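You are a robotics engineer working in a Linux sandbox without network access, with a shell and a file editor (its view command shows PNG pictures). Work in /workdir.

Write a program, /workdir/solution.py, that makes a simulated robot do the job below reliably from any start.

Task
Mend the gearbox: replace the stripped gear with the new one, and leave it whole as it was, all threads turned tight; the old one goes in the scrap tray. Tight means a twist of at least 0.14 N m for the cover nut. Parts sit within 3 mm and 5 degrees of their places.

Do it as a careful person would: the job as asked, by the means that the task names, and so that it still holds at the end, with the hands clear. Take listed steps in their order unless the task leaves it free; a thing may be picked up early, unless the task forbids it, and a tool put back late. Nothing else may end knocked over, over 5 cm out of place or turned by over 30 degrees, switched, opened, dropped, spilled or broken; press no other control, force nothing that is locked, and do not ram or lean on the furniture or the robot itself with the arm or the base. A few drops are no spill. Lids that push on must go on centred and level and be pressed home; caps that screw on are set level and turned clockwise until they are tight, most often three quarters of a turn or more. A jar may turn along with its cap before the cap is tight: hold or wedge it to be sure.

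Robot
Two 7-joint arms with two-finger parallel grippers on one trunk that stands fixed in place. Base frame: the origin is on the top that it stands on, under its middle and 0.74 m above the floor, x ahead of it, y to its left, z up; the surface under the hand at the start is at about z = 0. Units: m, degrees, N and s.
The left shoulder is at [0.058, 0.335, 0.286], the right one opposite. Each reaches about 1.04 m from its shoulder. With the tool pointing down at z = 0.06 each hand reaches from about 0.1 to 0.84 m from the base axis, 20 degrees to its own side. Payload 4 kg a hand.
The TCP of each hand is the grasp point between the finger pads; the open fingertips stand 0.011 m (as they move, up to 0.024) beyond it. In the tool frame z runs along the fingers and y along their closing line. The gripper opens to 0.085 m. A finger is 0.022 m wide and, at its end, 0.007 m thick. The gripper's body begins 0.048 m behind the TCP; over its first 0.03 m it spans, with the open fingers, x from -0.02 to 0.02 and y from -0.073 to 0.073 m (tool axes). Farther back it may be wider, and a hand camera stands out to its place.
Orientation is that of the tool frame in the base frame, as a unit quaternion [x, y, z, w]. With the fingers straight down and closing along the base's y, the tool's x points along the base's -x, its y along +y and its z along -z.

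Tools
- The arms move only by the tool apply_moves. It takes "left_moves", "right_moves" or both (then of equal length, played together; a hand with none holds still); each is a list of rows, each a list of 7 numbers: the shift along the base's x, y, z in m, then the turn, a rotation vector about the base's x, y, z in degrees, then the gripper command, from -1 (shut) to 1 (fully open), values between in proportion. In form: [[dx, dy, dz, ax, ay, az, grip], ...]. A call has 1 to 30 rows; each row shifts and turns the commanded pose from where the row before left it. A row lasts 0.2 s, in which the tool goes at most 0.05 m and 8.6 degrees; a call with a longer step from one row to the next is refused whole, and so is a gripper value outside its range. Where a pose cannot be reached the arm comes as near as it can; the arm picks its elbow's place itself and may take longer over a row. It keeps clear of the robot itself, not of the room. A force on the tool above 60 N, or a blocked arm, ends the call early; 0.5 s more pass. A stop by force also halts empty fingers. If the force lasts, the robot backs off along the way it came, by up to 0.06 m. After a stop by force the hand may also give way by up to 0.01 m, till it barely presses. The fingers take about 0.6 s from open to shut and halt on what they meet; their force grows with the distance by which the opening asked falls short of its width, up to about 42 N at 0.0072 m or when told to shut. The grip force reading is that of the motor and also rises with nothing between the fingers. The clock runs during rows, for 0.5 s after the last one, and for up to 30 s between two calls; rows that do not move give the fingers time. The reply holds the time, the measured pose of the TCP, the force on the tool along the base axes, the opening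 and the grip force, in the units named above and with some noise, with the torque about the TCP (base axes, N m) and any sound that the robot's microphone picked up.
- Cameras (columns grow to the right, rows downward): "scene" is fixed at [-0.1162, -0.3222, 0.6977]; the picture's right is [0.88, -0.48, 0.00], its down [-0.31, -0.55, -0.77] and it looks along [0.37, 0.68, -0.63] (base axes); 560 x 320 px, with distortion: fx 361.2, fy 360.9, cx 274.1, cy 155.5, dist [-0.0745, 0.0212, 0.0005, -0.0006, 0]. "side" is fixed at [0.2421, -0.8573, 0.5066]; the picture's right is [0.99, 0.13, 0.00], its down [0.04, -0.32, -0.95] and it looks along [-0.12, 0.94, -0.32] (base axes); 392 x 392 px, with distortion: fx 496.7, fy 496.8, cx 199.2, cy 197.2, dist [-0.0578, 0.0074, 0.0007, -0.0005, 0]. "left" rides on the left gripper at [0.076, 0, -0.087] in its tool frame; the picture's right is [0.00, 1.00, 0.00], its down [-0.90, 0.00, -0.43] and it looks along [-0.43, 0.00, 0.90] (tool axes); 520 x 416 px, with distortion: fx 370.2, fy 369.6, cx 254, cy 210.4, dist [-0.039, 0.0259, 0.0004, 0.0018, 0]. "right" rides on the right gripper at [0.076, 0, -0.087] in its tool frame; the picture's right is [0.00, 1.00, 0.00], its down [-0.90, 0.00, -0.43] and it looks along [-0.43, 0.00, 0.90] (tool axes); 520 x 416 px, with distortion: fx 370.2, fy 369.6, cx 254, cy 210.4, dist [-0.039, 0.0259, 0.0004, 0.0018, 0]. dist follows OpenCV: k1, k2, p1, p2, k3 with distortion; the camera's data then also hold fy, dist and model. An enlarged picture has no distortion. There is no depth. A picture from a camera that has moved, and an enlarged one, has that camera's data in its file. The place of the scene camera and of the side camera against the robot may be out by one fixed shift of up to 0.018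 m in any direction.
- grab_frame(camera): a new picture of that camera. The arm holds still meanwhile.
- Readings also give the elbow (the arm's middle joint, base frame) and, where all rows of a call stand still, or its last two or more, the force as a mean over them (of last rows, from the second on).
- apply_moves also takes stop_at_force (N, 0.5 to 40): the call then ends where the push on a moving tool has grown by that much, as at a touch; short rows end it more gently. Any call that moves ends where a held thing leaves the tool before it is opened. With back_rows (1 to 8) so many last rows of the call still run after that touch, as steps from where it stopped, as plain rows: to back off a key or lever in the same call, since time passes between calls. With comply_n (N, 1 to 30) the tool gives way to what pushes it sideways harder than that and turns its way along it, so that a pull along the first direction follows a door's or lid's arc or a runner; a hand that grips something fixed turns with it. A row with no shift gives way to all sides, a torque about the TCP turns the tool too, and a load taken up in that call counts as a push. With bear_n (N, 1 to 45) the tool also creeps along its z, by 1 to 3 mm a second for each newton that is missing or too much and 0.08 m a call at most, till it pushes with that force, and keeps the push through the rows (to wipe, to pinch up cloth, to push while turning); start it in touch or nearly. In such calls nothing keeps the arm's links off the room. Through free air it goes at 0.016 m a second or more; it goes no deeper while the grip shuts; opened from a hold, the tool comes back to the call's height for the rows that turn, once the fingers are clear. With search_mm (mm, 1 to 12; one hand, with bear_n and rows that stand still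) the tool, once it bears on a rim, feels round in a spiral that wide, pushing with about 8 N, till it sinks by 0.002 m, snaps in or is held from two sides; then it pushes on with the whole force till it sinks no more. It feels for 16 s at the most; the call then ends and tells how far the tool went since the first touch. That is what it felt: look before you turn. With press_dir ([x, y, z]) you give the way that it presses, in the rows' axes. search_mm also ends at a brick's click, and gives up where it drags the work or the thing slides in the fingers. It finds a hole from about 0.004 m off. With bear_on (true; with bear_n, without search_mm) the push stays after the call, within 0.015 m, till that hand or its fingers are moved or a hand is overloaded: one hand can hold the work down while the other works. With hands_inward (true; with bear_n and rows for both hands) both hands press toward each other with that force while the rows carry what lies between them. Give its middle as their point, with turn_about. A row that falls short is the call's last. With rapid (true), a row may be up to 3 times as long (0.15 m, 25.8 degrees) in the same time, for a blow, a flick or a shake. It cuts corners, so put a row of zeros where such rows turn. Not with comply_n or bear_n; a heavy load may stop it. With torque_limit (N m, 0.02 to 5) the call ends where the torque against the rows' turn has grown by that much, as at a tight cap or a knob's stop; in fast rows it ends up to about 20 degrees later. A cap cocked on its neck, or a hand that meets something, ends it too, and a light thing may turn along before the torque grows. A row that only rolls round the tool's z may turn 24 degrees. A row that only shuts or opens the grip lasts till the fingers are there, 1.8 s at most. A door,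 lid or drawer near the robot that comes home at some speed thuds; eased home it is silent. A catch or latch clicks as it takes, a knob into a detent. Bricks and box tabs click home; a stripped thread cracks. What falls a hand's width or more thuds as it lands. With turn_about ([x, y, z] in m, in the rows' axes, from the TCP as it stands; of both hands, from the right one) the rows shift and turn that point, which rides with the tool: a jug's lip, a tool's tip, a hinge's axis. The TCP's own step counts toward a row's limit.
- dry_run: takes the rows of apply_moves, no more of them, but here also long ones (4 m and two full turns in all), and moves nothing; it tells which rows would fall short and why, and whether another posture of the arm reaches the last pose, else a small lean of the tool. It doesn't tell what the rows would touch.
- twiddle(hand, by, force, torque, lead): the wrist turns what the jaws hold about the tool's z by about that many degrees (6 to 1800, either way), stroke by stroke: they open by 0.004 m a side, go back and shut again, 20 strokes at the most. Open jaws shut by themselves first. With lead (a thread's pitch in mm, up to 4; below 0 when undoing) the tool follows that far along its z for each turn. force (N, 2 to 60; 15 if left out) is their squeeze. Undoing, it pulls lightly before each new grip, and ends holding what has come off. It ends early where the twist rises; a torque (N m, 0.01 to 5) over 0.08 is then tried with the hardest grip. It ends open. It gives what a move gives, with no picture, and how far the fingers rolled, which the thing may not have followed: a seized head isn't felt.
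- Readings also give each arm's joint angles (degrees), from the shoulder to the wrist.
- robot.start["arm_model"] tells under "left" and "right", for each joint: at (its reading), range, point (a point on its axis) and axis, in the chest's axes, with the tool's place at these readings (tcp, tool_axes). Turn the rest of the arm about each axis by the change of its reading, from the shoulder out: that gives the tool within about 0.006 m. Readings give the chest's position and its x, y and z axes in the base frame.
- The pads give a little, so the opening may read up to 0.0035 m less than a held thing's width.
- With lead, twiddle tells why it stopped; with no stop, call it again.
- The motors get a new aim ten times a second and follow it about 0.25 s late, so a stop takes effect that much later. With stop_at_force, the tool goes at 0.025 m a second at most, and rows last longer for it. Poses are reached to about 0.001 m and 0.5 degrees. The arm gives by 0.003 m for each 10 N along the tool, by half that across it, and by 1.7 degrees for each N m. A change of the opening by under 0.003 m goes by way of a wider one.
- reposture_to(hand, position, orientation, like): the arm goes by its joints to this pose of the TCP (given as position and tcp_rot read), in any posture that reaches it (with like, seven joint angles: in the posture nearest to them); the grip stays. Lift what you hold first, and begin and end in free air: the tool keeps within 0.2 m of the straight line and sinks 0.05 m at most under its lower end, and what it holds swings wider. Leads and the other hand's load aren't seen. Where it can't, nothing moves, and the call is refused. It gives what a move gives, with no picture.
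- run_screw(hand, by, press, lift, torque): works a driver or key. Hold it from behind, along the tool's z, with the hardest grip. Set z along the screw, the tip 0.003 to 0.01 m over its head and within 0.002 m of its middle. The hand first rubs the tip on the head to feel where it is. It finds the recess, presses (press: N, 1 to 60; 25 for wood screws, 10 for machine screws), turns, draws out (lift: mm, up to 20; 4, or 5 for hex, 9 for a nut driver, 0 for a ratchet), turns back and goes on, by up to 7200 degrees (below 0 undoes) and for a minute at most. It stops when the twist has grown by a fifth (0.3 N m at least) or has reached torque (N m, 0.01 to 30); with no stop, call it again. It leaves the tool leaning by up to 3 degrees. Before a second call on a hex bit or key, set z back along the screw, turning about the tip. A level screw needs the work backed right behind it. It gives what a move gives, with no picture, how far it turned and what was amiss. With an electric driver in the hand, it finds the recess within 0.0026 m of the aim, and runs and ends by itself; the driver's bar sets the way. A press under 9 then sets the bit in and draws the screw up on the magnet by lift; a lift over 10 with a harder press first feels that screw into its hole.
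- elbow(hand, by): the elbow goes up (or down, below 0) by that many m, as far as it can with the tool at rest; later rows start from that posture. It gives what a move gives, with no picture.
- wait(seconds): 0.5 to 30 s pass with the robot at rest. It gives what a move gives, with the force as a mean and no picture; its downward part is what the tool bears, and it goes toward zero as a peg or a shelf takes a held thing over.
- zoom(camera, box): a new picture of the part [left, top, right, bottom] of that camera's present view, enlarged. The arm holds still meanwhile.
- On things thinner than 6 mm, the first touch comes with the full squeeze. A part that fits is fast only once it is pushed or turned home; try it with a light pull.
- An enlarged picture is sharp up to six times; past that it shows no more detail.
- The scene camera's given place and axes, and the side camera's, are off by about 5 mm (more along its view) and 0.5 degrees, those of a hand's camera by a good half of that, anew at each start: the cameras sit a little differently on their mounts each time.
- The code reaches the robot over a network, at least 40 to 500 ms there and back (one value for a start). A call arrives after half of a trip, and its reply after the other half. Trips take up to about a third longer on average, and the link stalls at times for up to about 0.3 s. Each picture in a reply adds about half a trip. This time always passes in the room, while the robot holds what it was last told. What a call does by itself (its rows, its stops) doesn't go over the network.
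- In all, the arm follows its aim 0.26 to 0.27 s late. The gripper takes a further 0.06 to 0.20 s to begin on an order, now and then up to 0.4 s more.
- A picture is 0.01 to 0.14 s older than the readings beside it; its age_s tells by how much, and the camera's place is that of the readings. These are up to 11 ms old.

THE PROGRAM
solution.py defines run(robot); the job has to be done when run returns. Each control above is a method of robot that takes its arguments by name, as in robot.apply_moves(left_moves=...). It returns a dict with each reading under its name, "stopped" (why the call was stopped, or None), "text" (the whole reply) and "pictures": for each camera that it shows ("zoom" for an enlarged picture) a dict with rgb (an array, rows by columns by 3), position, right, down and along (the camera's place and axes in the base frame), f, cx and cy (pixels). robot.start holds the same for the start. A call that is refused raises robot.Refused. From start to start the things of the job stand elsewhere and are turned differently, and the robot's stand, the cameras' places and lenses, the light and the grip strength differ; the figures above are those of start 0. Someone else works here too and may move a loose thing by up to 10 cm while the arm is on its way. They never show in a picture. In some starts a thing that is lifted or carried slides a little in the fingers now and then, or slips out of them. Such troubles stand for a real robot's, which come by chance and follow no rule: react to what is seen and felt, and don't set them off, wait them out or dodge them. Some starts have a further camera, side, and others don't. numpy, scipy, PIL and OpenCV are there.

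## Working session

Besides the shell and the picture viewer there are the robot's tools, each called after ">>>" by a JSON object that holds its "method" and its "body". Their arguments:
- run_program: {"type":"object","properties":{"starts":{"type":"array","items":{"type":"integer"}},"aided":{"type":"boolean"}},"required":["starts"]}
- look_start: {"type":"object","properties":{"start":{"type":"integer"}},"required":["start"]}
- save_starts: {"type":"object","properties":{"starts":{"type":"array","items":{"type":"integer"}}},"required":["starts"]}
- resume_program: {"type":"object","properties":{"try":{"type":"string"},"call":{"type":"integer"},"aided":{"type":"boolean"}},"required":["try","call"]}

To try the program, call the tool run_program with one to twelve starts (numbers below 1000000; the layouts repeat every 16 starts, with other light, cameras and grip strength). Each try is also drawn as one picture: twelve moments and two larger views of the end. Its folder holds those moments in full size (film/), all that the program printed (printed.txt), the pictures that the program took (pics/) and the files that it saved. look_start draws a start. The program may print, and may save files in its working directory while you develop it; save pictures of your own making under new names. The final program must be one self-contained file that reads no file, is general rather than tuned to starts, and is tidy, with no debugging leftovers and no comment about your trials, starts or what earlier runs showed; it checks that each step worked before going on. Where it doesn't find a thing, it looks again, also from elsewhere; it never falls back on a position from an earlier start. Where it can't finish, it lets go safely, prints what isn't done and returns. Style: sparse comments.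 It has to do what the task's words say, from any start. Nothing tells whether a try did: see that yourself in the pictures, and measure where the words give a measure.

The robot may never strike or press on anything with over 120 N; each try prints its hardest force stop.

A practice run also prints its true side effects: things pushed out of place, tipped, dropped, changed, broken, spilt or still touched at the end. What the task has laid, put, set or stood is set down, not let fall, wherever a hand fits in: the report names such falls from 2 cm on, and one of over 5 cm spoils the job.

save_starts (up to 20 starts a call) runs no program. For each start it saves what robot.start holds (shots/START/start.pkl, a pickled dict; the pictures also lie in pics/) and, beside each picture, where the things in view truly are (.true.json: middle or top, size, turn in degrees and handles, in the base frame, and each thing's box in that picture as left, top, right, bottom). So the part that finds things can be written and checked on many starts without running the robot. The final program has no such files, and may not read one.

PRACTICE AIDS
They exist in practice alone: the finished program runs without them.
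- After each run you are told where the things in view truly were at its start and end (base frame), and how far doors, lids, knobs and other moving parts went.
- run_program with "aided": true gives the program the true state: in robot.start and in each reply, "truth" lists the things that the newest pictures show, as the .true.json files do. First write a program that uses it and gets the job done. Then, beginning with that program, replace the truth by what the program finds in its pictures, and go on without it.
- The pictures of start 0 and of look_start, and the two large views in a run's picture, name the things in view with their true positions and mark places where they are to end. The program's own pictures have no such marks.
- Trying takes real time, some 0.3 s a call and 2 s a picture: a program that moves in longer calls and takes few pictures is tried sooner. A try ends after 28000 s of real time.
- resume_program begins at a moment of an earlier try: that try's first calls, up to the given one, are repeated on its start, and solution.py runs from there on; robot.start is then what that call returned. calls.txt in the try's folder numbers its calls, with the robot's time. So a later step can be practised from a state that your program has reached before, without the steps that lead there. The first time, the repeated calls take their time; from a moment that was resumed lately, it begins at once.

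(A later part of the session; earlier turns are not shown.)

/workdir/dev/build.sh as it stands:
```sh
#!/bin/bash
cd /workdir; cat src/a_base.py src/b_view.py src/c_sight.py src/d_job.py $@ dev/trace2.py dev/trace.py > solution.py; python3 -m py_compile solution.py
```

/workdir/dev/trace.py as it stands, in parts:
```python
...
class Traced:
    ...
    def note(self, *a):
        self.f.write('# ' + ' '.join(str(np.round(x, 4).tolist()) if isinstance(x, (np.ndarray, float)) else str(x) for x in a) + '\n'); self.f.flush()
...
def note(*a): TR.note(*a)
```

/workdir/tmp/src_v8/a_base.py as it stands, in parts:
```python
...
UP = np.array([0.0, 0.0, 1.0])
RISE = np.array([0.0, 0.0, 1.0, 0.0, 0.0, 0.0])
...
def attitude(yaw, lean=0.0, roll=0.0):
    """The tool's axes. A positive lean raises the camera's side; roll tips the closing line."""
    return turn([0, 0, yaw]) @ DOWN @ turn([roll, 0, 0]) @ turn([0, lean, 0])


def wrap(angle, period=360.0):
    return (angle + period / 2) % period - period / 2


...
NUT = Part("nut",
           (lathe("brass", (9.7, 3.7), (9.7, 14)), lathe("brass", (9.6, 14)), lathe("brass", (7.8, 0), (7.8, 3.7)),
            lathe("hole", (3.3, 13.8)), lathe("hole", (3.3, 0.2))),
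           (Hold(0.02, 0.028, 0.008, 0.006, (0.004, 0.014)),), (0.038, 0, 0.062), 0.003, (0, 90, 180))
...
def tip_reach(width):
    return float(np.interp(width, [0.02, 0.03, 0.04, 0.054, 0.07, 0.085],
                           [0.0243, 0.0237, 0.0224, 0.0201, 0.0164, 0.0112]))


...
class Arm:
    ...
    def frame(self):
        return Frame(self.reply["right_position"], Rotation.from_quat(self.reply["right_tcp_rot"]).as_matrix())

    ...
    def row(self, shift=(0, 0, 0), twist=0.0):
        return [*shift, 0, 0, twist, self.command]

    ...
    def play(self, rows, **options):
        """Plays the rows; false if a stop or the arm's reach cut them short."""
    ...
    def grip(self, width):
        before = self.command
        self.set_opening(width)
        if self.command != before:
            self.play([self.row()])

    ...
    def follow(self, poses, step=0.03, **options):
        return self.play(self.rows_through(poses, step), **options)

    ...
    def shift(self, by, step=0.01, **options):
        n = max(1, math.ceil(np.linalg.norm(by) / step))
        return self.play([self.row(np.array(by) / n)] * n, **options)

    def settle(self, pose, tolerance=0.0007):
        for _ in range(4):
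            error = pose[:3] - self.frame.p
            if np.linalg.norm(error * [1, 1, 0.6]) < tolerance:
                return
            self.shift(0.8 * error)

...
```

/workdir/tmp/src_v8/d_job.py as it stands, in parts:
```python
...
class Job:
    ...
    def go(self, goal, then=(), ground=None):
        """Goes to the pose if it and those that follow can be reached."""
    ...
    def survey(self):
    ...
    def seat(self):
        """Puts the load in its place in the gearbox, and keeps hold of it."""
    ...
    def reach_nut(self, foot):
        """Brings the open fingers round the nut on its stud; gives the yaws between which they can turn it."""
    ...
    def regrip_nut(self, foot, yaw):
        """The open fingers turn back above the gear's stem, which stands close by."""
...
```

```bash
cd /workdir; f(){ sed -E 's/right joints allow.*\]( \|)?//; s/\[160, 22[78], 69\]//; s/ t[0-9]+\.[0-9] / /; s/; the commanded.*//' runs/$1/log.txt | grep -v "w2[78]\.\| app1 " | cut -c1-130; }; for r in 024_start2 026_start2 026_start0; do echo "== $r"; f $r | tail -34; done
```

```text
== 024_start2
17 app9 [177.5 230.8 87.7] y-169.9 l-0.0 F[1.2, 0.7, 1.0] M[0.01, 0.0, -0.01] w14.4 g1 stop=3 stopped in row 9 (right hand): the f
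18 app3 [177.4 230.7 87.7] y-170.0 l0.2 F[2.8, 1.2, -1.7] M[0.01, -0.07, 0.0] w14.4 g1  
19 app3 [177.3 230.6 87.7] y-170.0 l0.3 F[4.7, 1.7, -1.1] M[0.03, -0.12, -0.09] w14.4 g0  
20 app10 [176.9 226.1 87.7] y-185.0 l0.7 F[5.9, 1.2, 0.4] M[0.04, -0.16, 0.03] w15.3 g2  forme[37, -192, 20] y-92 t0 
21 app10 [176.4 221.4 87.6] y-200.4 l0.5 F[5.1, -1.2, 0.1] M[-0.03, -0.11, 0.0] w15.1 g1  
22 app8 [178.5 220.5 87.3] y-200.1 l0.1 F[-0.1, -1.0, 0.3] M[0.01, -0.01, 0.01] w14.4 g0  stopped in row 5 (right hand): the held 
23 app3 [178.7 220.9 117.8] y-200.1 l0.1 F[-0.9, -0.3, 0.7] M[0.03, -0.01, -0.01] w14.4 g0  
# wedge 0.012 0.006
24 app4 [182.8 232.9 119.0] y-169.9 l0.1 F[-0.3, -0.1, 0.4] M[0.0, 0.01, -0.02] w14.4 g0  forme[125, -192, 20] y-90 t0 
28 app9 [178.2 230.7 88.2] y-170.0 l0.2 F[0.6, 0.7, -0.1] M[-0.01, -0.02, 0.0] w12.9 g1 stop=3 stopped in row 9 (right hand): the 
29 app4 [178.0 230.6 88.2] y-170.1 l0.4 F[4.8, 1.4, -1.1] M[0.05, -0.1, -0.03] w12.9 g0  
30 app4 [177.7 230.6 88.3] y-170.1 l0.6 F[8.3, 2.3, -0.5] M[0.0, -0.15, -0.02] w13.2 g2  
31 app10 [178.1 225.9 88.4] y-185.3 l0.6 F[7.3, -0.7, 0.4] M[0.01, -0.15, 0.0] w13.2 g2  forme[37, -192, 20] y-92 t0 
32 app10 [168.5 224.7 88.0] y-199.7 l-0.1 F[-1.2, 1.8, 0.0] M[0.02, 0.02, 0.02] w20.1 g17  nut y-101 t0 
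33 app8 [185.1 219.1 88.3] y-199.9 l0.1 F[-0.6, -0.3, -0.3] M[0.02, -0.02, 0.05] w11.6 g0  nut y-100 t0 stopped in row 8 (right ha
34 app3 [184.4 219.9 117.8] y-199.9 l0.1 F[0.2, 0.4, 1.0] M[0.0, -0.01, 0.04] w11.6 g0  
# wedge 0.0105 0.008
35 app4 [184.3 232.6 117.7] y-170.0 l-0.4 F[1.4, -0.4, -0.6] M[0.02, 0.06, -0.03] w11.6 g0  forme[125, -192, 20] y-90 t0 
39 app9 [179.6 231.0 88.5] y-170.4 l0.0 F[2.0, 0.8, -0.5] M[0.03, -0.06, -0.03] w7.8 g2 stop=3 stopped in row 8 (right hand): the 
40 app5 [179.4 231.0 88.5] y-170.6 l0.5 F[6.3, -0.8, 0.0] M[0.0, -0.11, -0.03] w7.6 g1  
41 app5 [179.3 230.9 88.6] y-170.5 l0.5 F[10.6, 2.9, -1.2] M[0.07, -0.21, 0.0] w7.6 g1  
42 app10 [178.8 225.9 89.2] y-185.4 l0.6 F[10.4, 0.0, 0.6] M[0.01, -0.2, 0.04] w10.8 g1  forme[37, -192, 20] y-92 t0 
43 app10 [177.8 221.2 88.6] y-200.4 l0.5 F[10.7, -4.9, -0.4] M[-0.1, -0.17, 0.02] w10.3 g0  
44 app8 [185.6 218.7 89.7] y-200.0 l-0.2 F[0.3, 0.6, 0.1] M[-0.03, 0.01, 0.01] w9.7 g0  
45 app3 [186.1 219.3 120.1] y-200.0 l-0.2 F[-0.7, 0.9, 0.9] M[-0.01, -0.01, -0.03] w9.7 g0  
# wedge 0.009 0.009
46 app4 [182.5 233.1 119.7] y-169.7 l-0.3 F[-1.1, -0.3, 0.7] M[0.0, -0.01, 0.03] w9.7 g0  forme[125, -192, 20] y-90 t0 
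49 app9 [179.4 231.0 88.2] y-170.0 l-0.1 F[1.0, 0.7, 0.7] M[0.01, -0.03, -0.01] w9.3 g0 stop=3 stopped in row 7 (right hand): the 
50 app5 [179.6 232.8 88.6] y-170.0 l0.4 F[7.4, 2.2, -0.3] M[0.04, -0.11, 0.04] w9.3 g0  
51 app5 [178.7 231.1 88.5] y-170.2 l0.7 F[11.0, 3.4, 1.6] M[0.09, -0.21, 0.04] w9.8 g0  
52 app10 [179.6 225.1 88.6] y-185.2 l0.5 F[12.6, -2.4, 1.0] M[-0.06, -0.2, -0.01] w8.2 g0  forme[37, -192, 20] y-92 t0 
53 app10 [178.5 221.2 88.8] y-200.0 l0.5 F[12.2, -2.1, -0.2] M[-0.02, -0.23, 0.04] w8.2 g0  
54 app8 [183.7 218.6 88.6] y-199.8 l-0.1 F[-0.4, -0.3, -0.7] M[0.04, -0.01, -0.02] w8.2 g0  
55 app3 [184.2 218.6 118.5] y-199.7 l-0.1 F[-0.8, 0.0, 0.3] M[0.05, 0.03, -0.05] w8.2 g0  
== 026_start2
26 app6 [160.4 225.3 99.3] y-173.7 l0.4 F[-0.1, -1.0, 43.7] M[0.04, 0.06, 0.22] w17.3 g5  nut y-104 t0 
27 app6 [160.0 225.1 99.3] y-185.5 l-0.2 F[-2.1, -5.2, 49.4] M[-0.02, 0.02, 0.3] w17.9 g7  
28 app6 [159.4 225.8 99.2] y-197.6 l-0.4 F[1.2, -1.6, 46.8] M[0.16, -0.11, 0.19] w17.9 g5  nut y-105 t0 
29 app6 [159.2 229.1 98.8] y-209.7 l-0.7 F[1.0, 3.4, 43.3] M[0.19, -0.28, 0.13] w19.9 g8  
30 app8 [164.2 229.8 99.8] y-150.6 l0.5 F[6.2, 6.5, 27.2] M[0.24, 0.13, -0.1] w15.6 g1  nut y-104 t0 
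# press 0.016
37 app2 [157.1 225.9 98.0] y-150.3 l0.4 F[-0.1, 1.3, 0.6] M[0.0, 0.01, 0.0] w20.0 g7 stop=4 stopped in row 2 (right hand): the for
38 app3 [157.1 226.0 98.0] y-150.3 l0.3 F[-2.8, -4.5, 9.5] M[-0.04, 0.05, -0.02] w20.0 g7  
39 app3 [157.0 225.9 97.9] y-150.3 l0.8 F[0.0, -3.1, 14.3] M[-0.01, -0.02, 0.01] w20.0 g7  
40 app3 [157.0 225.8 97.8] y-150.3 l1.1 F[0.8, -3.4, 24.6] M[-0.09, -0.09, 0.0] w20.0 g7  
41 app3 [157.0 225.6 97.7] y-150.3 l1.2 F[-1.8, -3.6, 31.0] M[-0.13, -0.14, -0.06] w20.0 g7  
42 app3 [156.9 225.5 97.6] y-150.3 l1.6 F[-0.6, -1.3, 38.6] M[-0.05, -0.15, -0.04] w20.4 g8  
43 app2 [155.5 224.9 86.2] y-150.1 l0.6 F[0.2, 2.1, 23.6] M[-0.28, 0.03, 0.06] w19.6 g8  
44 app6 [156.0 225.7 86.5] y-152.9 l0.7 F[0.4, 1.2, 0.7] M[-0.07, 0.0, 0.02] w20.1 g8  stopped in row 4 (right hand): the held thi
45 app6 [157.9 227.0 86.2] y-164.6 l0.3 F[-3.2, -6.9, 17.3] M[-0.41, 0.15, 0.03] w20.1 g8  
46 app6 [160.0 227.4 86.6] y-176.4 l1.0 F[0.1, 0.1, -0.5] M[-0.11, 0.05, 0.02] w20.1 g8  stopped in row 6 (right hand): the held t
47 app6 [161.9 227.3 86.3] y-188.4 l0.9 F[1.3, -5.6, 14.2] M[-0.31, 0.17, 0.15] w20.1 g8  
48 app6 [163.4 226.3 86.1] y-200.0 l0.9 F[2.0, -6.4, 25.5] M[-0.44, 0.23, 0.22] w20.1 g8  
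49 app7 [156.5 225.6 87.3] y-150.6 l-0.1 F[0.9, 3.1, -8.0] M[0.04, 0.01, -0.01] w20.1 g8  
# press 0.014
52 app2 [158.5 230.8 108.3] y-149.8 l0.3 F[0.1, 0.6, -0.2] M[-0.01, -0.01, 0.02] w13.8 g0  forme[37, -192, 20] y-92 t0 stopped in 
56 app2 [161.6 228.4 100.1] y-149.8 l0.2 F[0.4, -0.2, 2.6] M[0.0, 0.0, 0.0] w13.8 g0 stop=4 
57 app3 [161.6 228.4 100.0] y-149.8 l0.5 F[-0.2, -1.1, 9.1] M[-0.04, 0.0, 0.0] w13.8 g0  
58 app3 [161.5 228.6 99.9] y-149.8 l0.5 F[-0.6, -2.4, 16.3] M[-0.19, 0.03, 0.0] w13.8 g2  
59 app3 [161.4 228.6 99.8] y-149.8 l0.5 F[-0.8, -5.5, 25.8] M[-0.3, 0.01, 0.0] w14.6 g2  
60 app4 [161.9 227.4 99.6] y-149.7 l0.8 F[-1.5, -1.8, 31.5] M[-0.04, 0.12, -0.06] w14.9 g3  
61 app3 [161.7 227.6 99.6] y-149.7 l0.9 F[-0.3, -4.0, 39.9] M[-0.24, 0.0, 0.0] w15.2 g3  
62 app2 [162.0 226.9 99.5] y-149.7 l1.2 F[-0.9, -2.6, 41.0] M[0.0, 0.09, -0.07] w15.8 g4  
63 app6 [162.4 226.4 99.6] y-161.5 l1.2 F[1.8, -3.2, 44.3] M[-0.01, 0.07, 0.24] w16.6 g4  
64 app6 [162.0 225.6 99.7] y-173.2 l0.9 F[3.3, -4.5, 45.4] M[-0.04, 0.08, 0.25] w16.7 g5  nut y-105 t0 
65 app6 [161.5 225.3 99.6] y-185.3 l0.2 F[0.7, -4.3, 49.9] M[-0.03, 0.11, 0.23] w17.9 g7  
66 app6 [160.2 226.9 98.9] y-197.5 l0.0 F[0.8, 2.1, 46.5] M[0.33, -0.08, 0.09] w18.5 g6  nut y-106 t0 
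67 app6 [160.4 230.4 98.3] y-209.6 l-0.4 F[0.1, 3.9, 45.4] M[0.16, -0.18, 0.2] w20.0 g9  
68 app8 [164.8 230.0 99.8] y-150.6 l0.5 F[7.3, 6.6, 27.0] M[0.2, 0.06, -0.17] w16.0 g2  
== 026_start0
1 rep [373.7 42.6 244.9] y0.1 l-0.0 F[-0.5, -0.5, -0.1] M[0.01, 0.03, 0.0] w84.9 g0  new g[262, 419, 24] y-95 t0 spind[160, 173, 5
2 rep [373.7 42.6 244.9] y0.1 l-0.0 F[0.4, 0.4, 0.8] M[0.01, 0.02, 0.0] w84.9 g0  narro[65, 985, 9] y-90 t0 
3 rep [373.7 42.7 244.9] y0.1 l-0.0 F[-0.1, -0.7, 0.2] M[0.03, 0.01, -0.02] w84.9 g0  
# slip
12 app30 [160.8 227.8 88.6] y-169.8 l0.1 F[0.6, -0.3, 3.1] M[-0.01, 0.0, 0.16] w20.0 g42  nut y-111 t0 
# slip
17 app30 [161.0 227.8 88.4] y-169.8 l0.2 F[1.5, -1.4, 0.2] M[0.04, -0.01, 0.18] w20.0 g42  nut y-112 t0 
# slip
24 app30 [160.4 227.8 88.3] y-170.0 l0.1 F[1.7, -3.5, 3.2] M[0.0, 0.07, 0.13] w19.7 g41  nut y-114 t0 
# slip
29 app30 [159.2 227.4 88.4] y-169.8 l0.1 F[-0.1, 0.0, 0.7] M[0.0, -0.03, 0.17] w20.2 g42  nut y-115 t0 
# slip
36 app30 [159.9 227.6 88.5] y-169.8 l-0.0 F[-0.2, -1.9, 1.9] M[-0.06, -0.05, 0.19] w20.0 g41  nut y-117 t0 
# slip
42 app30 [160.4 227.9 86.7] y-170.0 l-0.1 F[-0.1, 0.2, -0.7] M[-0.11, -0.06, 0.14] w20.2 g42  nut y-118 t0 
# slip
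48 app30 [160.2 227.6 89.1] y-169.9 l-0.0 F[2.4, -1.4, 0.2] M[0.1, 0.06, 0.15] w20.0 g42  nut y-119 t0 
# slip
53 app30 [160.1 227.6 88.8] y-169.9 l-0.1 F[1.7, -0.7, -0.2] M[0.03, 0.04, 0.14] w20.1 g42  nut y-120 t0 
# slip
58 app30 [161.1 227.9 89.0] y-169.6 l0.1 F[1.2, -2.0, 0.2] M[0.04, -0.03, 0.2] w20.1 g42  nut y-121 t0 
# slip
65 app30 [160.1 227.7 89.3] y-169.7 l0.1 F[0.9, -1.3, -0.1] M[0.13, -0.04, 0.11] w20.0 g42  nut y-122 t0 
# slip
70 app30 [159.3 227.6 88.4] y-169.6 l0.2 F[0.5, -0.6, 0.7] M[0.0, -0.02, 0.11] w19.8 g42  nut y-123 t0 
# slip
75 app30 [159.8 227.5 88.5] y-169.6 l-0.2 F[0.0, -0.8, 0.0] M[0.15, 0.04, 0.14] w20.1 g42  nut y-124 t0 
```

```bash
cd /workdir; f(){ sed -E 's/right joints allow.*\]( \|)?//; s/\[160, 22[78], 69\]//; s/ t[0-9]+\.[0-9] / /; s/; the commanded.*//' runs/$1/log.txt | grep "bear" | cut -c1-150; }; for r in 028_start1 028_start2; do echo "== $r"; f $r | tail -14; done; grep -h "drawn tight" runs/055*/printed.txt runs/058*/printed.txt runs/068*/printed.txt -H | sed -E 's/runs.//; s/.printed.*in / /; s/strokes.*at (about )?//; s/ N m.//' | tr '\n' ';'
```

```text
== 028_start1
9 app14 [159.0 229.7 99.6] y-149.9 l0.4 F[-1.7, 2.5, 43.4] M[-0.15, -0.03, -0.08] w13.4 g3 bear=45,comp=1.5 
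10 app14 [159.7 230.4 99.6] y-163.8 l-0.1 F[2.1, 3.6, 43.3] M[-0.02, 0.01, 0.17] w13.4 g3 bear=45,comp=1.5 nut y-101 t0 
11 app14 [160.4 230.5 99.8] y-177.7 l-0.3 F[1.2, 4.7, 43.9] M[0.02, -0.08, 0.2] w13.6 g2 bear=45,comp=1.5 nut y-102 t0 
17 app14 [159.5 229.2 99.9] y-150.1 l0.1 F[-0.6, 1.3, 43.8] M[-0.08, 0.0, -0.13] w12.9 g2 bear=45,comp=1.5 
18 app14 [160.3 229.9 99.8] y-163.8 l-0.0 F[0.5, 2.9, 46.3] M[-0.07, -0.06, 0.18] w13.2 g3 bear=45,comp=1.5 nut y-103 t0 
19 app14 [160.9 229.8 99.9] y-177.8 l-0.6 F[1.9, 2.7, 45.9] M[-0.1, -0.11, 0.27] w13.6 g3 bear=45,comp=1.5 nut y-104 t0 
25 app14 [158.7 224.6 65.2] y-149.8 l-0.4 F[0.8, 8.4, 3.9] M[-0.05, 0.02, 0.02] w82.9 g0 bear=45,comp=1.5 spind[160, 172, 57] y-90 t0 strip[160, 197, 
26 app14 [162.0 226.6 45.9] y-161.3 l-2.0 F[1.9, 2.9, 44.3] M[-0.39, 0.26, 1.42] w89.8 g0 bear=45,comp=1.5 strip[160, 197, 46] y-87 t2 
27 app14 [165.8 226.3 45.3] y-172.4 l-5.5 F[6.0, 5.5, 44.5] M[-0.2, 0.23, 2.59] w89.9 g0 bear=45,comp=1.5 spind[159, 173, 57] y-90 t3 strip[160, 197, 
36 app14 [170.4 230.2 98.3] y-151.0 l-1.8 F[0.8, 1.2, 44.5] M[0.1, 0.28, 0.0] w16.7 g12 bear=45,comp=1.5 
37 app14 [171.1 227.8 97.6] y-164.5 l-4.3 F[2.6, -2.3, 44.3] M[0.14, 0.13, 0.27] w18.6 g16 bear=45,comp=1.5 cover[159, 190, 58] y-92 t0 nut y-104 t0 
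38 app14 [170.7 224.3 97.2] y-178.4 l-5.5 F[2.6, -5.1, 43.0] M[0.25, 0.13, 0.29] w19.6 g17 bear=45,comp=1.5 nut y-105 t0 
== 028_start2
9 app14 [158.4 230.1 99.6] y-150.3 l0.2 F[-2.2, 2.6, 42.9] M[-0.2, -0.09, -0.03] w13.2 g3 bear=45,comp=1.5 
10 app14 [159.7 230.8 99.1] y-163.5 l0.2 F[0.2, 4.2, 44.2] M[-0.33, -0.11, 0.15] w15.3 g6 bear=45 nut y-101 t0 
11 app14 [162.0 230.0 99.3] y-177.9 l-0.6 F[2.4, 3.2, 46.2] M[-0.42, -0.07, 0.24] w16.7 g9 bear=45 nut y-103 t0 
17 app14 [160.0 229.2 100.0] y-150.3 l0.0 F[-0.4, 2.8, 44.5] M[-0.1, 0.0, -0.06] w12.3 g2 bear=45,comp=1.5 
18 app14 [160.7 229.7 99.7] y-163.8 l-0.2 F[0.7, 1.5, 45.5] M[-0.08, -0.01, 0.23] w12.9 g2 bear=45 nut y-104 t0 
19 app14 [161.2 229.2 99.6] y-178.0 l-0.5 F[0.7, 0.8, 44.6] M[-0.05, -0.05, 0.21] w13.0 g2 bear=45 
24 app14 [158.7 229.2 99.8] y-150.0 l0.3 F[0.0, 0.9, 44.8] M[-0.09, -0.08, -0.02] w12.6 g2 bear=45,comp=1.5 nut y-105 t0 
25 app14 [159.7 229.4 99.7] y-163.3 l0.0 F[1.0, 3.2, 43.0] M[-0.05, -0.03, 0.18] w12.6 g2 bear=45 
26 app14 [160.2 229.1 99.6] y-177.5 l-0.5 F[1.1, 0.4, 44.9] M[-0.05, -0.11, 0.24] w13.3 g3 bear=45 nut y-106 t0 
31 app14 [159.1 229.1 99.8] y-150.1 l0.4 F[-2.0, 0.5, 44.9] M[-0.11, -0.04, 0.01] w12.8 g2 bear=45,comp=1.5 
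32 app14 [160.3 229.1 99.9] y-163.4 l-0.2 F[-0.1, 2.7, 46.5] M[-0.13, -0.07, 0.15] w12.8 g2 bear=45 nut y-107 t0 
33 app14 [160.8 229.0 99.9] y-177.6 l-0.6 F[1.4, 0.6, 45.4] M[-0.08, -0.09, 0.2] w13.1 g3 bear=45 nut y-108 t0 
058_start125 7 0.12;058_start126 12 0.11;058_start128 5 0.14;058_start129 6 0.16;058_start130 3 0.21;058_start131 7 0.16;058_start133 9 0.13;058_start134 4 0.19;068_start136 6 0.15;068_start137 17 0.07;068_start138 4 0.18;068_start139 11 0.10;068_start140 7 0.13;068_start141 22 0.07;068_start142 12 0.10;068_start143 5 0.15;068_start144 3 0.18;068_start145 14 0.10;068_start146 8 0.11;068_start147 3 0.25;
```

```bash
cd /workdir; sed -E 's/right joints allow.*\]( \|)?//; s/\[160, 22[78], 69\]//; s/; the commanded.*//' runs/028_start1/log.txt | sed -n '20,32p' | cut -c1-210; sed -n '19,27p' runs/028_start1/calls.txt | cut -c1-250; tail -12 runs/028_start1/printed.txt | cut -c1-200
```

```text
18 app14 t45.5 [160.3 229.9 99.8] y-163.8 l-0.0 F[0.5, 2.9, 46.3] M[-0.07, -0.06, 0.18] w13.2 g3 bear=45,comp=1.5 nut y-103 t0 
19 app14 t49.1 [160.9 229.8 99.9] y-177.8 l-0.6 F[1.9, 2.7, 45.9] M[-0.1, -0.11, 0.27] w13.6 g3 bear=45,comp=1.5 nut y-104 t0 
20 app3 t50.6 [160.3 228.1 100.7] y-178.3 l-0.6 F[-0.7, 0.4, 0.9] M[0.01, 0.04, 0.0] w11.8 g0  nut y-104 t0 stopped in row 3 (right hand): the held thing left the tool
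21 app1 t51.8 [160.8 227.7 100.4] y-178.3 l-0.6 F[-0.1, -0.5, -0.2] M[-0.02, -0.06, -0.02] w28.0 g0  
# press 0.012
22 app1 t53.0 [160.8 227.7 100.8] y-178.3 l-0.6 F[-0.6, 0.3, 0.8] M[0.01, -0.02, 0.03] w12.0 g0  
23 app4 t54.7 [160.7 227.5 101.5] y-150.0 l0.2 F[0.3, -0.6, 0.2] M[0.0, 0.02, 0.0] w12.0 g0  
24 app1 t55.7 [159.4 228.2 101.9] y-150.1 l0.2 F[-0.1, 0.0, 0.2] M[-0.02, -0.03, -0.03] w12.0 g0  
25 app14 t59.9 [158.7 224.6 65.2] y-149.8 l-0.4 F[0.8, 8.4, 3.9] M[-0.05, 0.02, 0.02] w82.9 g0 bear=45,comp=1.5 spind[160, 172, 57] y-90 t0 strip[160, 197, 46] y-90 t1 
26 app14 t63.5 [162.0 226.6 45.9] y-161.3 l-2.0 F[1.9, 2.9, 44.3] M[-0.39, 0.26, 1.42] w89.8 g0 bear=45,comp=1.5 strip[160, 197, 46] y-87 t2 
27 app14 t67.0 [165.8 226.3 45.3] y-172.4 l-5.5 F[6.0, 5.5, 44.5] M[-0.2, 0.23, 2.59] w89.9 g0 bear=45,comp=1.5 spind[159, 173, 57] y-90 t3 strip[160, 197, 47] y-82 t2 
28 app3 t68.4 [167.7 225.5 47.4] y-176.4 l-5.6 F[12.6, 23.3, 4.6] M[-0.23, 0.35, 0.57] w87.9 g0  spind[158, 173, 57] y-91 t4 cover[159, 190, 58] y-92 t0 nut y-105 t0 strip[159, 197, 47] y-89 t3 
29 app1 t75.4 [169.3 222.0 53.2] y-176.7 l-5.3 F[-0.3, -10.3, 9.0] M[0.02, -0.11, 0.05] w65.7 g8  spind[159, 172, 57] y-91 t3 nut y-105 t0 strip[159, 197, 46] y-95 t1 
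19 49.1 s apply_moves
20 50.6 s apply_moves
21 51.8 s apply_moves
22 53.0 s apply_moves
23 54.7 s apply_moves
24 55.7 s apply_moves
25 59.9 s apply_moves
26 63.5 s apply_moves
27 67.0 s apply_moves
sim 101 s, real 200 s, 40 calls
```

```bash
cd /workdir; cat > dev/x12.py <<'EOF'

def work(self):
    self.survey(); arm = self.arm
    low, high = self.reach_nut(NUT.seat[2])
    self.regrip_nut(NUT.seat[2], -270); g = arm.reply['right_grasp_force']
    arm.grip(0.028); arm.shift(0.045 * UP); arm.grip(0.085)
    ang = lambda: wrap(-90 - TR.truth['nut']['yaw'])
    yaw = self.box.heading - 360; R = attitude(yaw); inward = -R[:, 1]; along = np.cross(UP, inward)
    out = []
    for push in (25, 35, 45, 45):
        p = self.box(NUT.seat) + (0.004 + tip_reach(0.085)) * UP + inward * (0.0425 - 0.0097 - 0.003) - along * 0.004
        pose = np.r_[p, yaw, 0, 0]
        if not out: note('go', self.go(pose + 0.03 * RISE, [pose]))
        arm.follow([pose], 0.005, stop_at_force=4); arm.settle(pose)
        arm.play([arm.row()] * 8, bear_n=push, press_dir=inward.tolist())
        s = '%d:' % push
        for k in range(3):
            arm.play([arm.row(along * 0.0005)] * 8 + [arm.row()] * 2, bear_n=push, press_dir=inward.tolist())
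            F = np.array(arm.reply['right_contact_force'])
            s += ' %.0f,%.0f=%.2f@%.0f' % (-F @ inward, -F @ along, -F @ along * 0.0097, ang())
            if arm.stopped: s += 'S'; break
        out.append(s)
        arm.shift(-0.012 * inward, 0.003)
    print('g%.0f' % g, ' | '.join(out), 'end', ang())
Job.work = work
EOF
dev/build.sh dev/x12.py
```

```text
(no output)
```

>>> {"method": "run_program", "body": {"starts": [137,141,147], "aided": true}}

```text
start 137: the program ran to its end; ended at 123 s after 80 calls; force stops 0; side effects: none; picture: runs/069_start137/film.png
truly, at the start (base frame, m): new gear middle [0.041, 0.111, 0.024], turned -163.0 degrees; clutch spindle middle [0.16, 0.173, 0.057], turned -90.0 degrees; gear cover middle [0.16, 0.19, 0.058], turned -90.0 degrees; cover nut middle [0.16, 0.228, 0.069], turned -90.0 degrees; stripped gear middle [0.16, 0.197, 0.046], turned -90.0 degrees; scrap tray top [0.14, 0.022, 0.004], turned -74.0 degrees; gearbox leaflet middle [0.36, 0.202, 0.133], turned -92.0 degrees; scrap tray middle [0.14, 0.022, 0.013], turned -74.0 degrees; former cheek middle [0.213, -0.192, 0.02], turned -88.0 degrees; gear block middle [0.17, 0.335, 0.009], turned -90.0 degrees
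truly, at the end (base frame, m): new gear middle [0.041, 0.111, 0.024], turned -163.0 degrees; clutch spindle middle [0.16, 0.173, 0.057], turned -90.0 degrees; gear cover middle [0.16, 0.19, 0.058], turned -90.0 degrees; cover nut middle [0.16, 0.228, 0.069], turned -96.0 degrees; stripped gear middle [0.16, 0.197, 0.046], turned -90.0 degrees; scrap tray top [0.14, 0.022, 0.004], turned -74.0 degrees; gearbox leaflet middle [0.36, 0.202, 0.133], turned -92.0 degrees; gear block middle [0.17, 0.335, 0.009], turned -90.0 degrees; scrap tray middle [0.14, 0.022, 0.013], turned -74.0 degrees
g28 25: 25,9=0.09@0 24,10=0.09@2 25,10=0.10@2 | 35: 34,11=0.11@3 34,12=0.11@3 34,12=0.11@4 | 45: 2,1=0.01@6S | 45: 1,-0=-0.00@6S end 6.0
The gearbox is mended.
sim 123 s, real 208 s, 80 calls

start 141: the program ran to its end; ended at 112 s after 87 calls; force stops 0; side effects: none; picture: runs/069_start141/film.png
truly, at the start (base frame, m): new gear middle [0.245, 0.164, 0.024], turned -144.0 degrees; clutch spindle middle [0.16, 0.173, 0.057], turned -90.0 degrees; gear cover middle [0.16, 0.19, 0.058], turned -90.0 degrees; cover nut middle [0.16, 0.228, 0.069], turned -90.0 degrees; scrap tray top [0.169, 0.017, 0.004], turned -91.0 degrees; gearbox leaflet middle [0.384, 0.19, 0.133], turned -90.0 degrees; scrap tray middle [0.169, 0.017, 0.013], turned -91.0 degrees; former cheek middle [0.213, -0.192, 0.02], turned -88.0 degrees
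truly, at the end (base frame, m): new gear middle [0.245, 0.164, 0.024], turned -144.0 degrees; clutch spindle middle [0.16, 0.173, 0.057], turned -90.0 degrees; gear cover middle [0.16, 0.19, 0.058], turned -90.0 degrees; cover nut middle [0.16, 0.228, 0.069], turned -99.0 degrees; stripped gear middle [0.16, 0.197, 0.046], turned -90.0 degrees; scrap tray top [0.169, 0.017, 0.004], turned -91.0 degrees; gear block middle [0.17, 0.335, 0.009], turned -90.0 degrees; gearbox leaflet middle [0.384, 0.19, 0.133], turned -90.0 degrees; scrap tray middle [0.169, 0.017, 0.013], turned -91.0 degrees
g21 25: 25,9=0.08@0 24,12=0.12@4 25,12=0.12@5 | 35: 35,9=0.09@5 35,12=0.12@6 35,12=0.12@7 | 45: 2,2=0.01@9S | 45: 2,-1=-0.01@9S end 9.0
The gearbox is mended.
sim 112 s, real 202 s, 87 calls

start 147: the program ran to its end; ended at 140 s after 81 calls; force stops 0; side effects: none; picture: runs/069_start147/film.png
truly, at the start (base frame, m): new gear middle [0.238, 0.304, 0.024], turned 177.0 degrees; clutch spindle middle [0.16, 0.173, 0.057], turned -90.0 degrees; gear cover middle [0.16, 0.19, 0.058], turned -90.0 degrees; cover nut middle [0.16, 0.228, 0.069], turned -90.0 degrees; stripped gear middle [0.16, 0.197, 0.046], turned -90.0 degrees; scrap tray top [0.141, 0.032, 0.004], turned -103.0 degrees; gearbox leaflet middle [0.384, 0.193, 0.133], turned -89.0 degrees; scrap tray middle [0.141, 0.032, 0.013], turned -103.0 degrees; former cheek middle [0.213, -0.192, 0.02], turned -88.0 degrees; gear block middle [0.17, 0.335, 0.009], turned -90.0 degrees; former cheek middle [0.125, -0.192, 0.02], turned -90.0 degrees
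truly, at the end (base frame, m): new gear middle [0.238, 0.304, 0.024], turned 177.0 degrees; clutch spindle middle [0.16, 0.173, 0.057], turned -90.0 degrees; gear cover middle [0.16, 0.19, 0.058], turned -90.0 degrees; cover nut middle [0.16, 0.228, 0.069], turned -99.0 degrees; stripped gear middle [0.16, 0.197, 0.046], turned -90.0 degrees; scrap tray top [0.141, 0.032, 0.004], turned -103.0 degrees; gear block middle [0.17, 0.335, 0.009], turned -90.0 degrees; gearbox leaflet middle [0.384, 0.193, 0.133], turned -89.0 degrees; scrap tray middle [0.141, 0.032, 0.013], turned -103.0 degrees
g42 25: 24,11=0.10@0 25,13=0.12@4 25,12=0.12@5 | 35: 35,11=0.11@6 35,14=0.13@7 33,14=0.14@8 | 45: 2,1=0.01@9S | 45: 1,1=0.01@9S end 9.0
The gearbox is mended.
sim 140 s, real 224 s, 81 calls
```

```bash
cd /workdir; sed -E 's/right joints allow.*\]( \|)?//; s/\[160, 22[78], 69\]//; s/; the commanded.*//; s/E\[[^]]*\]//; s/,pres=[^]]*\]//' runs/069_start141/log.txt | tail -30 | cut -c1-210; grep -h "stopped" runs/069_start141/log.txt | tail -2 | cut -c130-400
```

```text
58 app1 t63.4 [189.6 223.2 78.1] y-270.3 l-0.1 F[0.3, -0.1, 0.0] M[0.0, -0.02, 0.01] w85.3 g0   
59 app8 t65.6 [193.5 225.4 77.4] y-268.9 l-0.0 F[-24.7, -1.8, 3.4] M[0.03, 0.25, 0.14] w85.4 g0 bear=25  
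60 app10 t68.2 [193.5 225.8 77.3] y-268.4 l0.4 F[-25.4, -8.7, 3.6] M[-0.01, 0.28, 0.36] w85.4 g1 bear=25  
61 app10 t70.8 [193.4 228.8 76.5] y-268.3 l0.6 F[-23.7, -12.0, 4.3] M[-0.06, 0.28, 0.45] w85.4 g0 bear=25  nut y-94 t0 forme[125, -192, 20] y-90 t0 
62 app10 t73.4 [193.2 232.3 75.7] y-268.4 l0.7 F[-25.0, -11.9, 4.2] M[-0.06, 0.22, 0.39] w85.4 g1 bear=25  nut y-95 t0 
63 app4 t74.8 [192.9 232.8 76.2] y-269.4 l0.4 F[-12.1, -5.6, 0.5] M[-0.06, 0.06, 0.2] w85.4 g0   
64 app2 t75.8 [192.7 232.8 76.3] y-269.4 l0.1 F[-0.9, -0.3, 0.7] M[0.0, 0.04, -0.02] w85.3 g0 stop=4  stopped in row 2 (right hand): the force on the tool changed by as much as was asked
65 app1 t76.6 [190.3 225.4 77.4] y-269.4 l-0.0 F[0.6, 0.2, -0.8] M[0.0, 0.01, -0.01] w85.3 g0   forme[37, -192, 20] y-92 t0 
66 app1 t77.4 [189.5 224.6 76.1] y-269.4 l0.1 F[0.4, 0.0, -1.0] M[-0.02, -0.01, -0.03] w85.3 g0   
67 app1 t78.2 [189.4 223.0 76.9] y-269.4 l0.1 F[0.1, 0.0, 0.3] M[-0.01, 0.0, 0.0] w85.3 g0   
68 app8 t80.4 [193.5 224.5 75.7] y-267.5 l0.4 F[-34.9, -3.5, 3.8] M[0.0, 0.2, 0.24] w85.3 g1 bear=35  
69 app10 t83.0 [193.6 224.9 75.6] y-267.2 l0.6 F[-34.9, -9.4, 3.0] M[0.04, 0.26, 0.45] w85.3 g1 bear=35  
70 app10 t85.6 [193.6 225.6 75.2] y-267.0 l1.2 F[-35.2, -12.1, 4.8] M[0.04, 0.25, 0.6] w85.3 g1 bear=35  nut y-96 t0 
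71 app10 t88.2 [193.6 225.9 74.9] y-266.9 l1.9 F[-34.6, -12.2, 3.8] M[0.01, 0.17, 0.61] w85.3 g1 bear=35  nut y-97 t0 
72 app4 t89.6 [193.5 230.2 74.7] y-267.5 l1.0 F[-26.2, -12.6, 2.8] M[-0.02, 0.19, 0.49] w85.3 g0   nut y-98 t0 forme[125, -192, 20] y-90 t0 
73 app2 t90.7 [192.6 230.3 75.2] y-268.6 l0.8 F[-0.8, -0.3, 0.6] M[0.03, -0.01, 0.0] w84.9 g0 stop=4  stopped in row 2 (right hand): the force on the tool changed by as much as was asked
74 app1 t91.5 [191.1 224.5 77.1] y-268.5 l0.6 F[-0.5, -0.3, 0.8] M[0.02, 0.0, 0.01] w84.9 g0   forme[37, -192, 20] y-92 t0 
75 app1 t92.3 [190.2 224.0 77.0] y-268.5 l0.6 F[-0.3, -0.5, -0.3] M[-0.01, 0.0, 0.01] w84.9 g0   
76 app1 t93.1 [188.1 223.4 76.2] y-268.5 l0.6 F[-0.1, -0.1, -0.3] M[-0.02, 0.03, -0.01] w84.9 g0   
77 app1 t93.9 [188.9 224.5 77.9] y-268.5 l0.6 F[-0.2, 0.6, -0.6] M[0.01, -0.01, -0.01] w84.9 g0   
78 app8 t96.1 [194.0 226.3 76.0] y-266.4 l0.9 F[-43.5, -5.7, 2.0] M[-0.04, 0.17, 0.3] w85.7 g0 bear=45  forme[125, -192, 20] y-90 t0 
79 app10 t99.2 [193.3 226.2 76.3] y-266.0 l1.5 F[-1.7, -1.5, 1.1] M[0.01, 0.04, 0.05] w85.3 g0 bear=45  nut y-99 t0 forme[37, -192, 20] y-92 t0 stops so far: 1 | stopped in row 10 (right hand): the arm was bloc
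80 app4 t100.6 [182.2 226.1 75.3] y-266.2 l1.5 F[-0.4, -0.1, -0.5] M[0.0, -0.02, 0.0] w85.3 g0   stops so far: 1
81 app2 t101.6 [190.5 224.0 76.4] y-270.2 l-0.1 F[-0.2, -0.1, -0.3] M[-0.02, 0.02, 0.0] w85.3 g0 stop=4  stops so far: 1
82 app1 t102.4 [188.7 222.7 77.8] y-270.2 l-0.1 F[0.3, -0.3, 0.2] M[0.0, 0.02, -0.02] w85.3 g0   stops so far: 1
83 app1 t103.2 [189.1 223.9 77.6] y-270.2 l-0.1 F[0.3, -1.2, 0.3] M[0.0, 0.02, 0.0] w85.3 g0   stops so far: 1
84 app8 t105.4 [193.6 226.2 76.0] y-267.8 l0.3 F[-42.7, -6.8, 4.7] M[0.04, 0.36, 0.32] w85.5 g1 bear=45  forme[125, -192, 20] y-90 t0 stops so far: 1
85 app10 t108.5 [193.1 226.3 75.9] y-267.5 l0.9 F[-1.6, 0.6, 0.0] M[-0.01, 0.04, 0.02] w85.2 g0 bear=45  forme[37, -192, 20] y-92 t0 stops so far: 2 | stopped in row 10 (right hand): the arm was blocked (hand o
86 app4 t109.9 [183.3 227.0 75.4] y-267.8 l0.9 F[0.8, -0.1, 0.0] M[0.01, 0.0, 0.0] w85.2 g0   stops so far: 2
87 app8 t112.1 [181.1 227.4 221.5] y-267.8 l0.8 F[0.1, 0.2, -0.1] M[0.02, 0.02, 0.0] w85.2 g0   stops so far: 2
-0.0019748212660238296, -0.0] E[8, 0, 55] nut[160, 228, 69] y-99 t0 forme[37, -192, 20] y-92 t0 stops so far: 1 | stopped in row 10 (right hand): the arm was blocked (hand on something outside); the commanded pose is now the measured one
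 -0.0019748212660238296, -0.0] E[7, 0, 55] forme[37, -192, 20] y-92 t0 stops so far: 2 | stopped in row 10 (right hand): the arm was blocked (hand on something outside); the commanded pose is now the measured one
```

```bash
cd /workdir; cat > dev/x12.py <<'EOF'

def work(self):
    self.survey(); arm = self.arm
    low, high = self.reach_nut(NUT.seat[2])
    self.regrip_nut(NUT.seat[2], -270); g = arm.reply['right_grasp_force']
    arm.grip(0.028); arm.shift(0.03 * UP)
    ang = lambda: wrap(-90 - TR.truth['nut']['yaw'])
    out = []; top = self.box(NUT.seat) + 0.014 * UP
    for w, push, yaw in ((0, 45, -240), (0, 45, -180), (0, 45, -120), (0, 45, -240), (0.006, 45, -240), (0.009, 45, -240)):
        arm.grip(w)
        pose = np.r_[top + (0.002 + tip_reach(0)) * UP, yaw, 0, 0]
        arm.follow([pose + 0.01 * RISE])
        arm.follow([pose], 0.005); arm.settle(pose)
        arm.play([arm.row()] * 10, bear_n=push, comply_n=1.5)
        s = '%.0f:' % (1000 * w)
        for k in range(3):
            if arm.stopped or arm.width > w + 0.005: s += 'S'; break
            arm.play([arm.row(twist=-1)] * 12, bear_n=push, comply_n=1.5)
            F = np.array(arm.reply['right_contact_force']); M = arm.reply['right_moment'][2] + np.cross(arm.frame.p - top, F)[2]
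            s += ' %.2f@%.0f' % (M, ang())
        out.append(s)
        arm.shift(0.025 * UP); arm.follow([pose + 0.012 * RISE])
    print('g%.0f' % g, ' | '.join(out), 'end', ang())
Job.work = work
EOF
dev/build.sh dev/x12.py
```

```text
(no output)
```

>>> {"method": "run_program", "body": {"starts": [137,141,1], "aided": true}}

```text
start 137: the program ran to its end; ended at 194 s after 113 calls; force stops 1, the hardest at 60 N; side effects: none; picture: runs/070_start137/film.png
truly, at the start (base frame, m): new gear middle [0.041, 0.111, 0.024], turned -163.0 degrees; clutch spindle middle [0.16, 0.173, 0.057], turned -90.0 degrees; gear cover middle [0.16, 0.19, 0.058], turned -90.0 degrees; cover nut middle [0.16, 0.228, 0.069], turned -90.0 degrees; stripped gear middle [0.16, 0.197, 0.046], turned -90.0 degrees; scrap tray top [0.14, 0.022, 0.004], turned -74.0 degrees; gearbox leaflet middle [0.36, 0.202, 0.133], turned -92.0 degrees; scrap tray middle [0.14, 0.022, 0.013], turned -74.0 degrees; former cheek middle [0.213, -0.192, 0.02], turned -88.0 degrees; gear block middle [0.17, 0.335, 0.009], turned -90.0 degrees
truly, at the end (base frame, m): new gear middle [0.041, 0.111, 0.024], turned -163.0 degrees; clutch spindle middle [0.16, 0.173, 0.057], turned -90.0 degrees; gear cover middle [0.16, 0.19, 0.058], turned -90.0 degrees; cover nut middle [0.16, 0.228, 0.069], turned -111.0 degrees; stripped gear middle [0.16, 0.197, 0.046], turned -90.0 degrees; scrap tray top [0.14, 0.022, 0.004], turned -74.0 degrees; gear block middle [0.17, 0.335, 0.009], turned -90.0 degrees; gearbox leaflet middle [0.36, 0.202, 0.133], turned -92.0 degrees; scrap tray middle [0.14, 0.022, 0.013], turned -74.0 degrees
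g28 0: 0.26@10 0.25@12 0.29@13 | 0: 0.15@14 0.23@15 0.23@15 | 0: 0.23@16 0.27@17 0.20@18 | 0: 0.23@18 0.17@19 0.28@19 | 6: 0.28@20 0.30@21 0.32@21 | 9: -0.01@21S end 21.0
The gearbox is mended.
sim 194 s, real 389 s, 113 calls

start 141: the program ran to its end; ended at 176 s after 113 calls; force stops 0; side effects: none; picture: runs/070_start141/film.png
truly, at the start (base frame, m): new gear middle [0.245, 0.164, 0.024], turned -144.0 degrees; clutch spindle middle [0.16, 0.173, 0.057], turned -90.0 degrees; gear cover middle [0.16, 0.19, 0.058], turned -90.0 degrees; cover nut middle [0.16, 0.228, 0.069], turned -90.0 degrees; scrap tray top [0.169, 0.017, 0.004], turned -91.0 degrees; gearbox leaflet middle [0.384, 0.19, 0.133], turned -90.0 degrees; scrap tray middle [0.169, 0.017, 0.013], turned -91.0 degrees; former cheek middle [0.213, -0.192, 0.02], turned -88.0 degrees
truly, at the end (base frame, m): new gear middle [0.245, 0.164, 0.024], turned -144.0 degrees; clutch spindle middle [0.16, 0.173, 0.057], turned -90.0 degrees; gear cover middle [0.16, 0.19, 0.058], turned -90.0 degrees; cover nut middle [0.16, 0.228, 0.069], turned -113.0 degrees; stripped gear middle [0.16, 0.197, 0.046], turned -90.0 degrees; scrap tray top [0.169, 0.017, 0.004], turned -91.0 degrees; gear block middle [0.17, 0.335, 0.009], turned -90.0 degrees; gearbox leaflet middle [0.384, 0.19, 0.133], turned -90.0 degrees; scrap tray middle [0.169, 0.017, 0.013], turned -91.0 degrees
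g22 0: 0.24@10 0.19@12 0.29@13 | 0: 0.26@14 0.17@15 0.28@15 | 0: 0.32@16 0.17@17 0.26@18 | 0: 0.28@18 0.25@19 0.28@20 | 6: 0.31@20 0.36@21 0.27@21 | 9: 0.26@22 0.09@22 0.30@23 end 23.0
The gearbox is mended.
sim 176 s, real 383 s, 113 calls

start 1: the program ran to its end; ended at 196 s after 106 calls; force stops 0; side effects: none; picture: runs/070_start1/film.png
truly, at the start (base frame, m): new gear middle [0.239, 0.323, 0.024], turned 78.0 degrees; clutch spindle middle [0.16, 0.173, 0.057], turned -90.0 degrees; gear cover middle [0.16, 0.19, 0.058], turned -90.0 degrees; cover nut middle [0.16, 0.228, 0.069], turned -90.0 degrees; stripped gear middle [0.16, 0.197, 0.046], turned -90.0 degrees; scrap tray top [0.011, 0.18, 0.004], turned 171.0 degrees; gearbox leaflet middle [0.39, 0.182, 0.133], turned -89.0 degrees; gear block middle [0.17, 0.335, 0.009], turned -90.0 degrees; former cheek middle [0.213, -0.192, 0.02], turned -88.0 degrees
truly, at the end (base frame, m): new gear middle [0.239, 0.323, 0.024], turned 78.0 degrees; clutch spindle middle [0.16, 0.173, 0.057], turned -90.0 degrees; gear cover middle [0.16, 0.19, 0.058], turned -90.0 degrees; cover nut middle [0.16, 0.228, 0.069], turned -113.0 degrees; stripped gear middle [0.16, 0.197, 0.046], turned -90.0 degrees; scrap tray top [0.011, 0.18, 0.004], turned 171.0 degrees; gear block middle [0.17, 0.335, 0.009], turned -90.0 degrees; scrap tray middle [0.011, 0.18, 0.013], turned 171.0 degrees; gearbox leaflet middle [0.39, 0.182, 0.133], turned -89.0 degrees
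g22 0: 0.25@11 0.22@12 0.25@13 | 0: 0.25@14 0.23@14 0.25@15 | 0: 0.20@16 0.25@17 0.25@18 | 0: 0.29@18 0.28@19 0.25@20 | 6: 0.11@20 0.27@21 0.23@21 | 9: 0.31@22 0.27@22 0.29@23 end 23.0
The gearbox is mended.
sim 196 s, real 419 s, 106 calls
```

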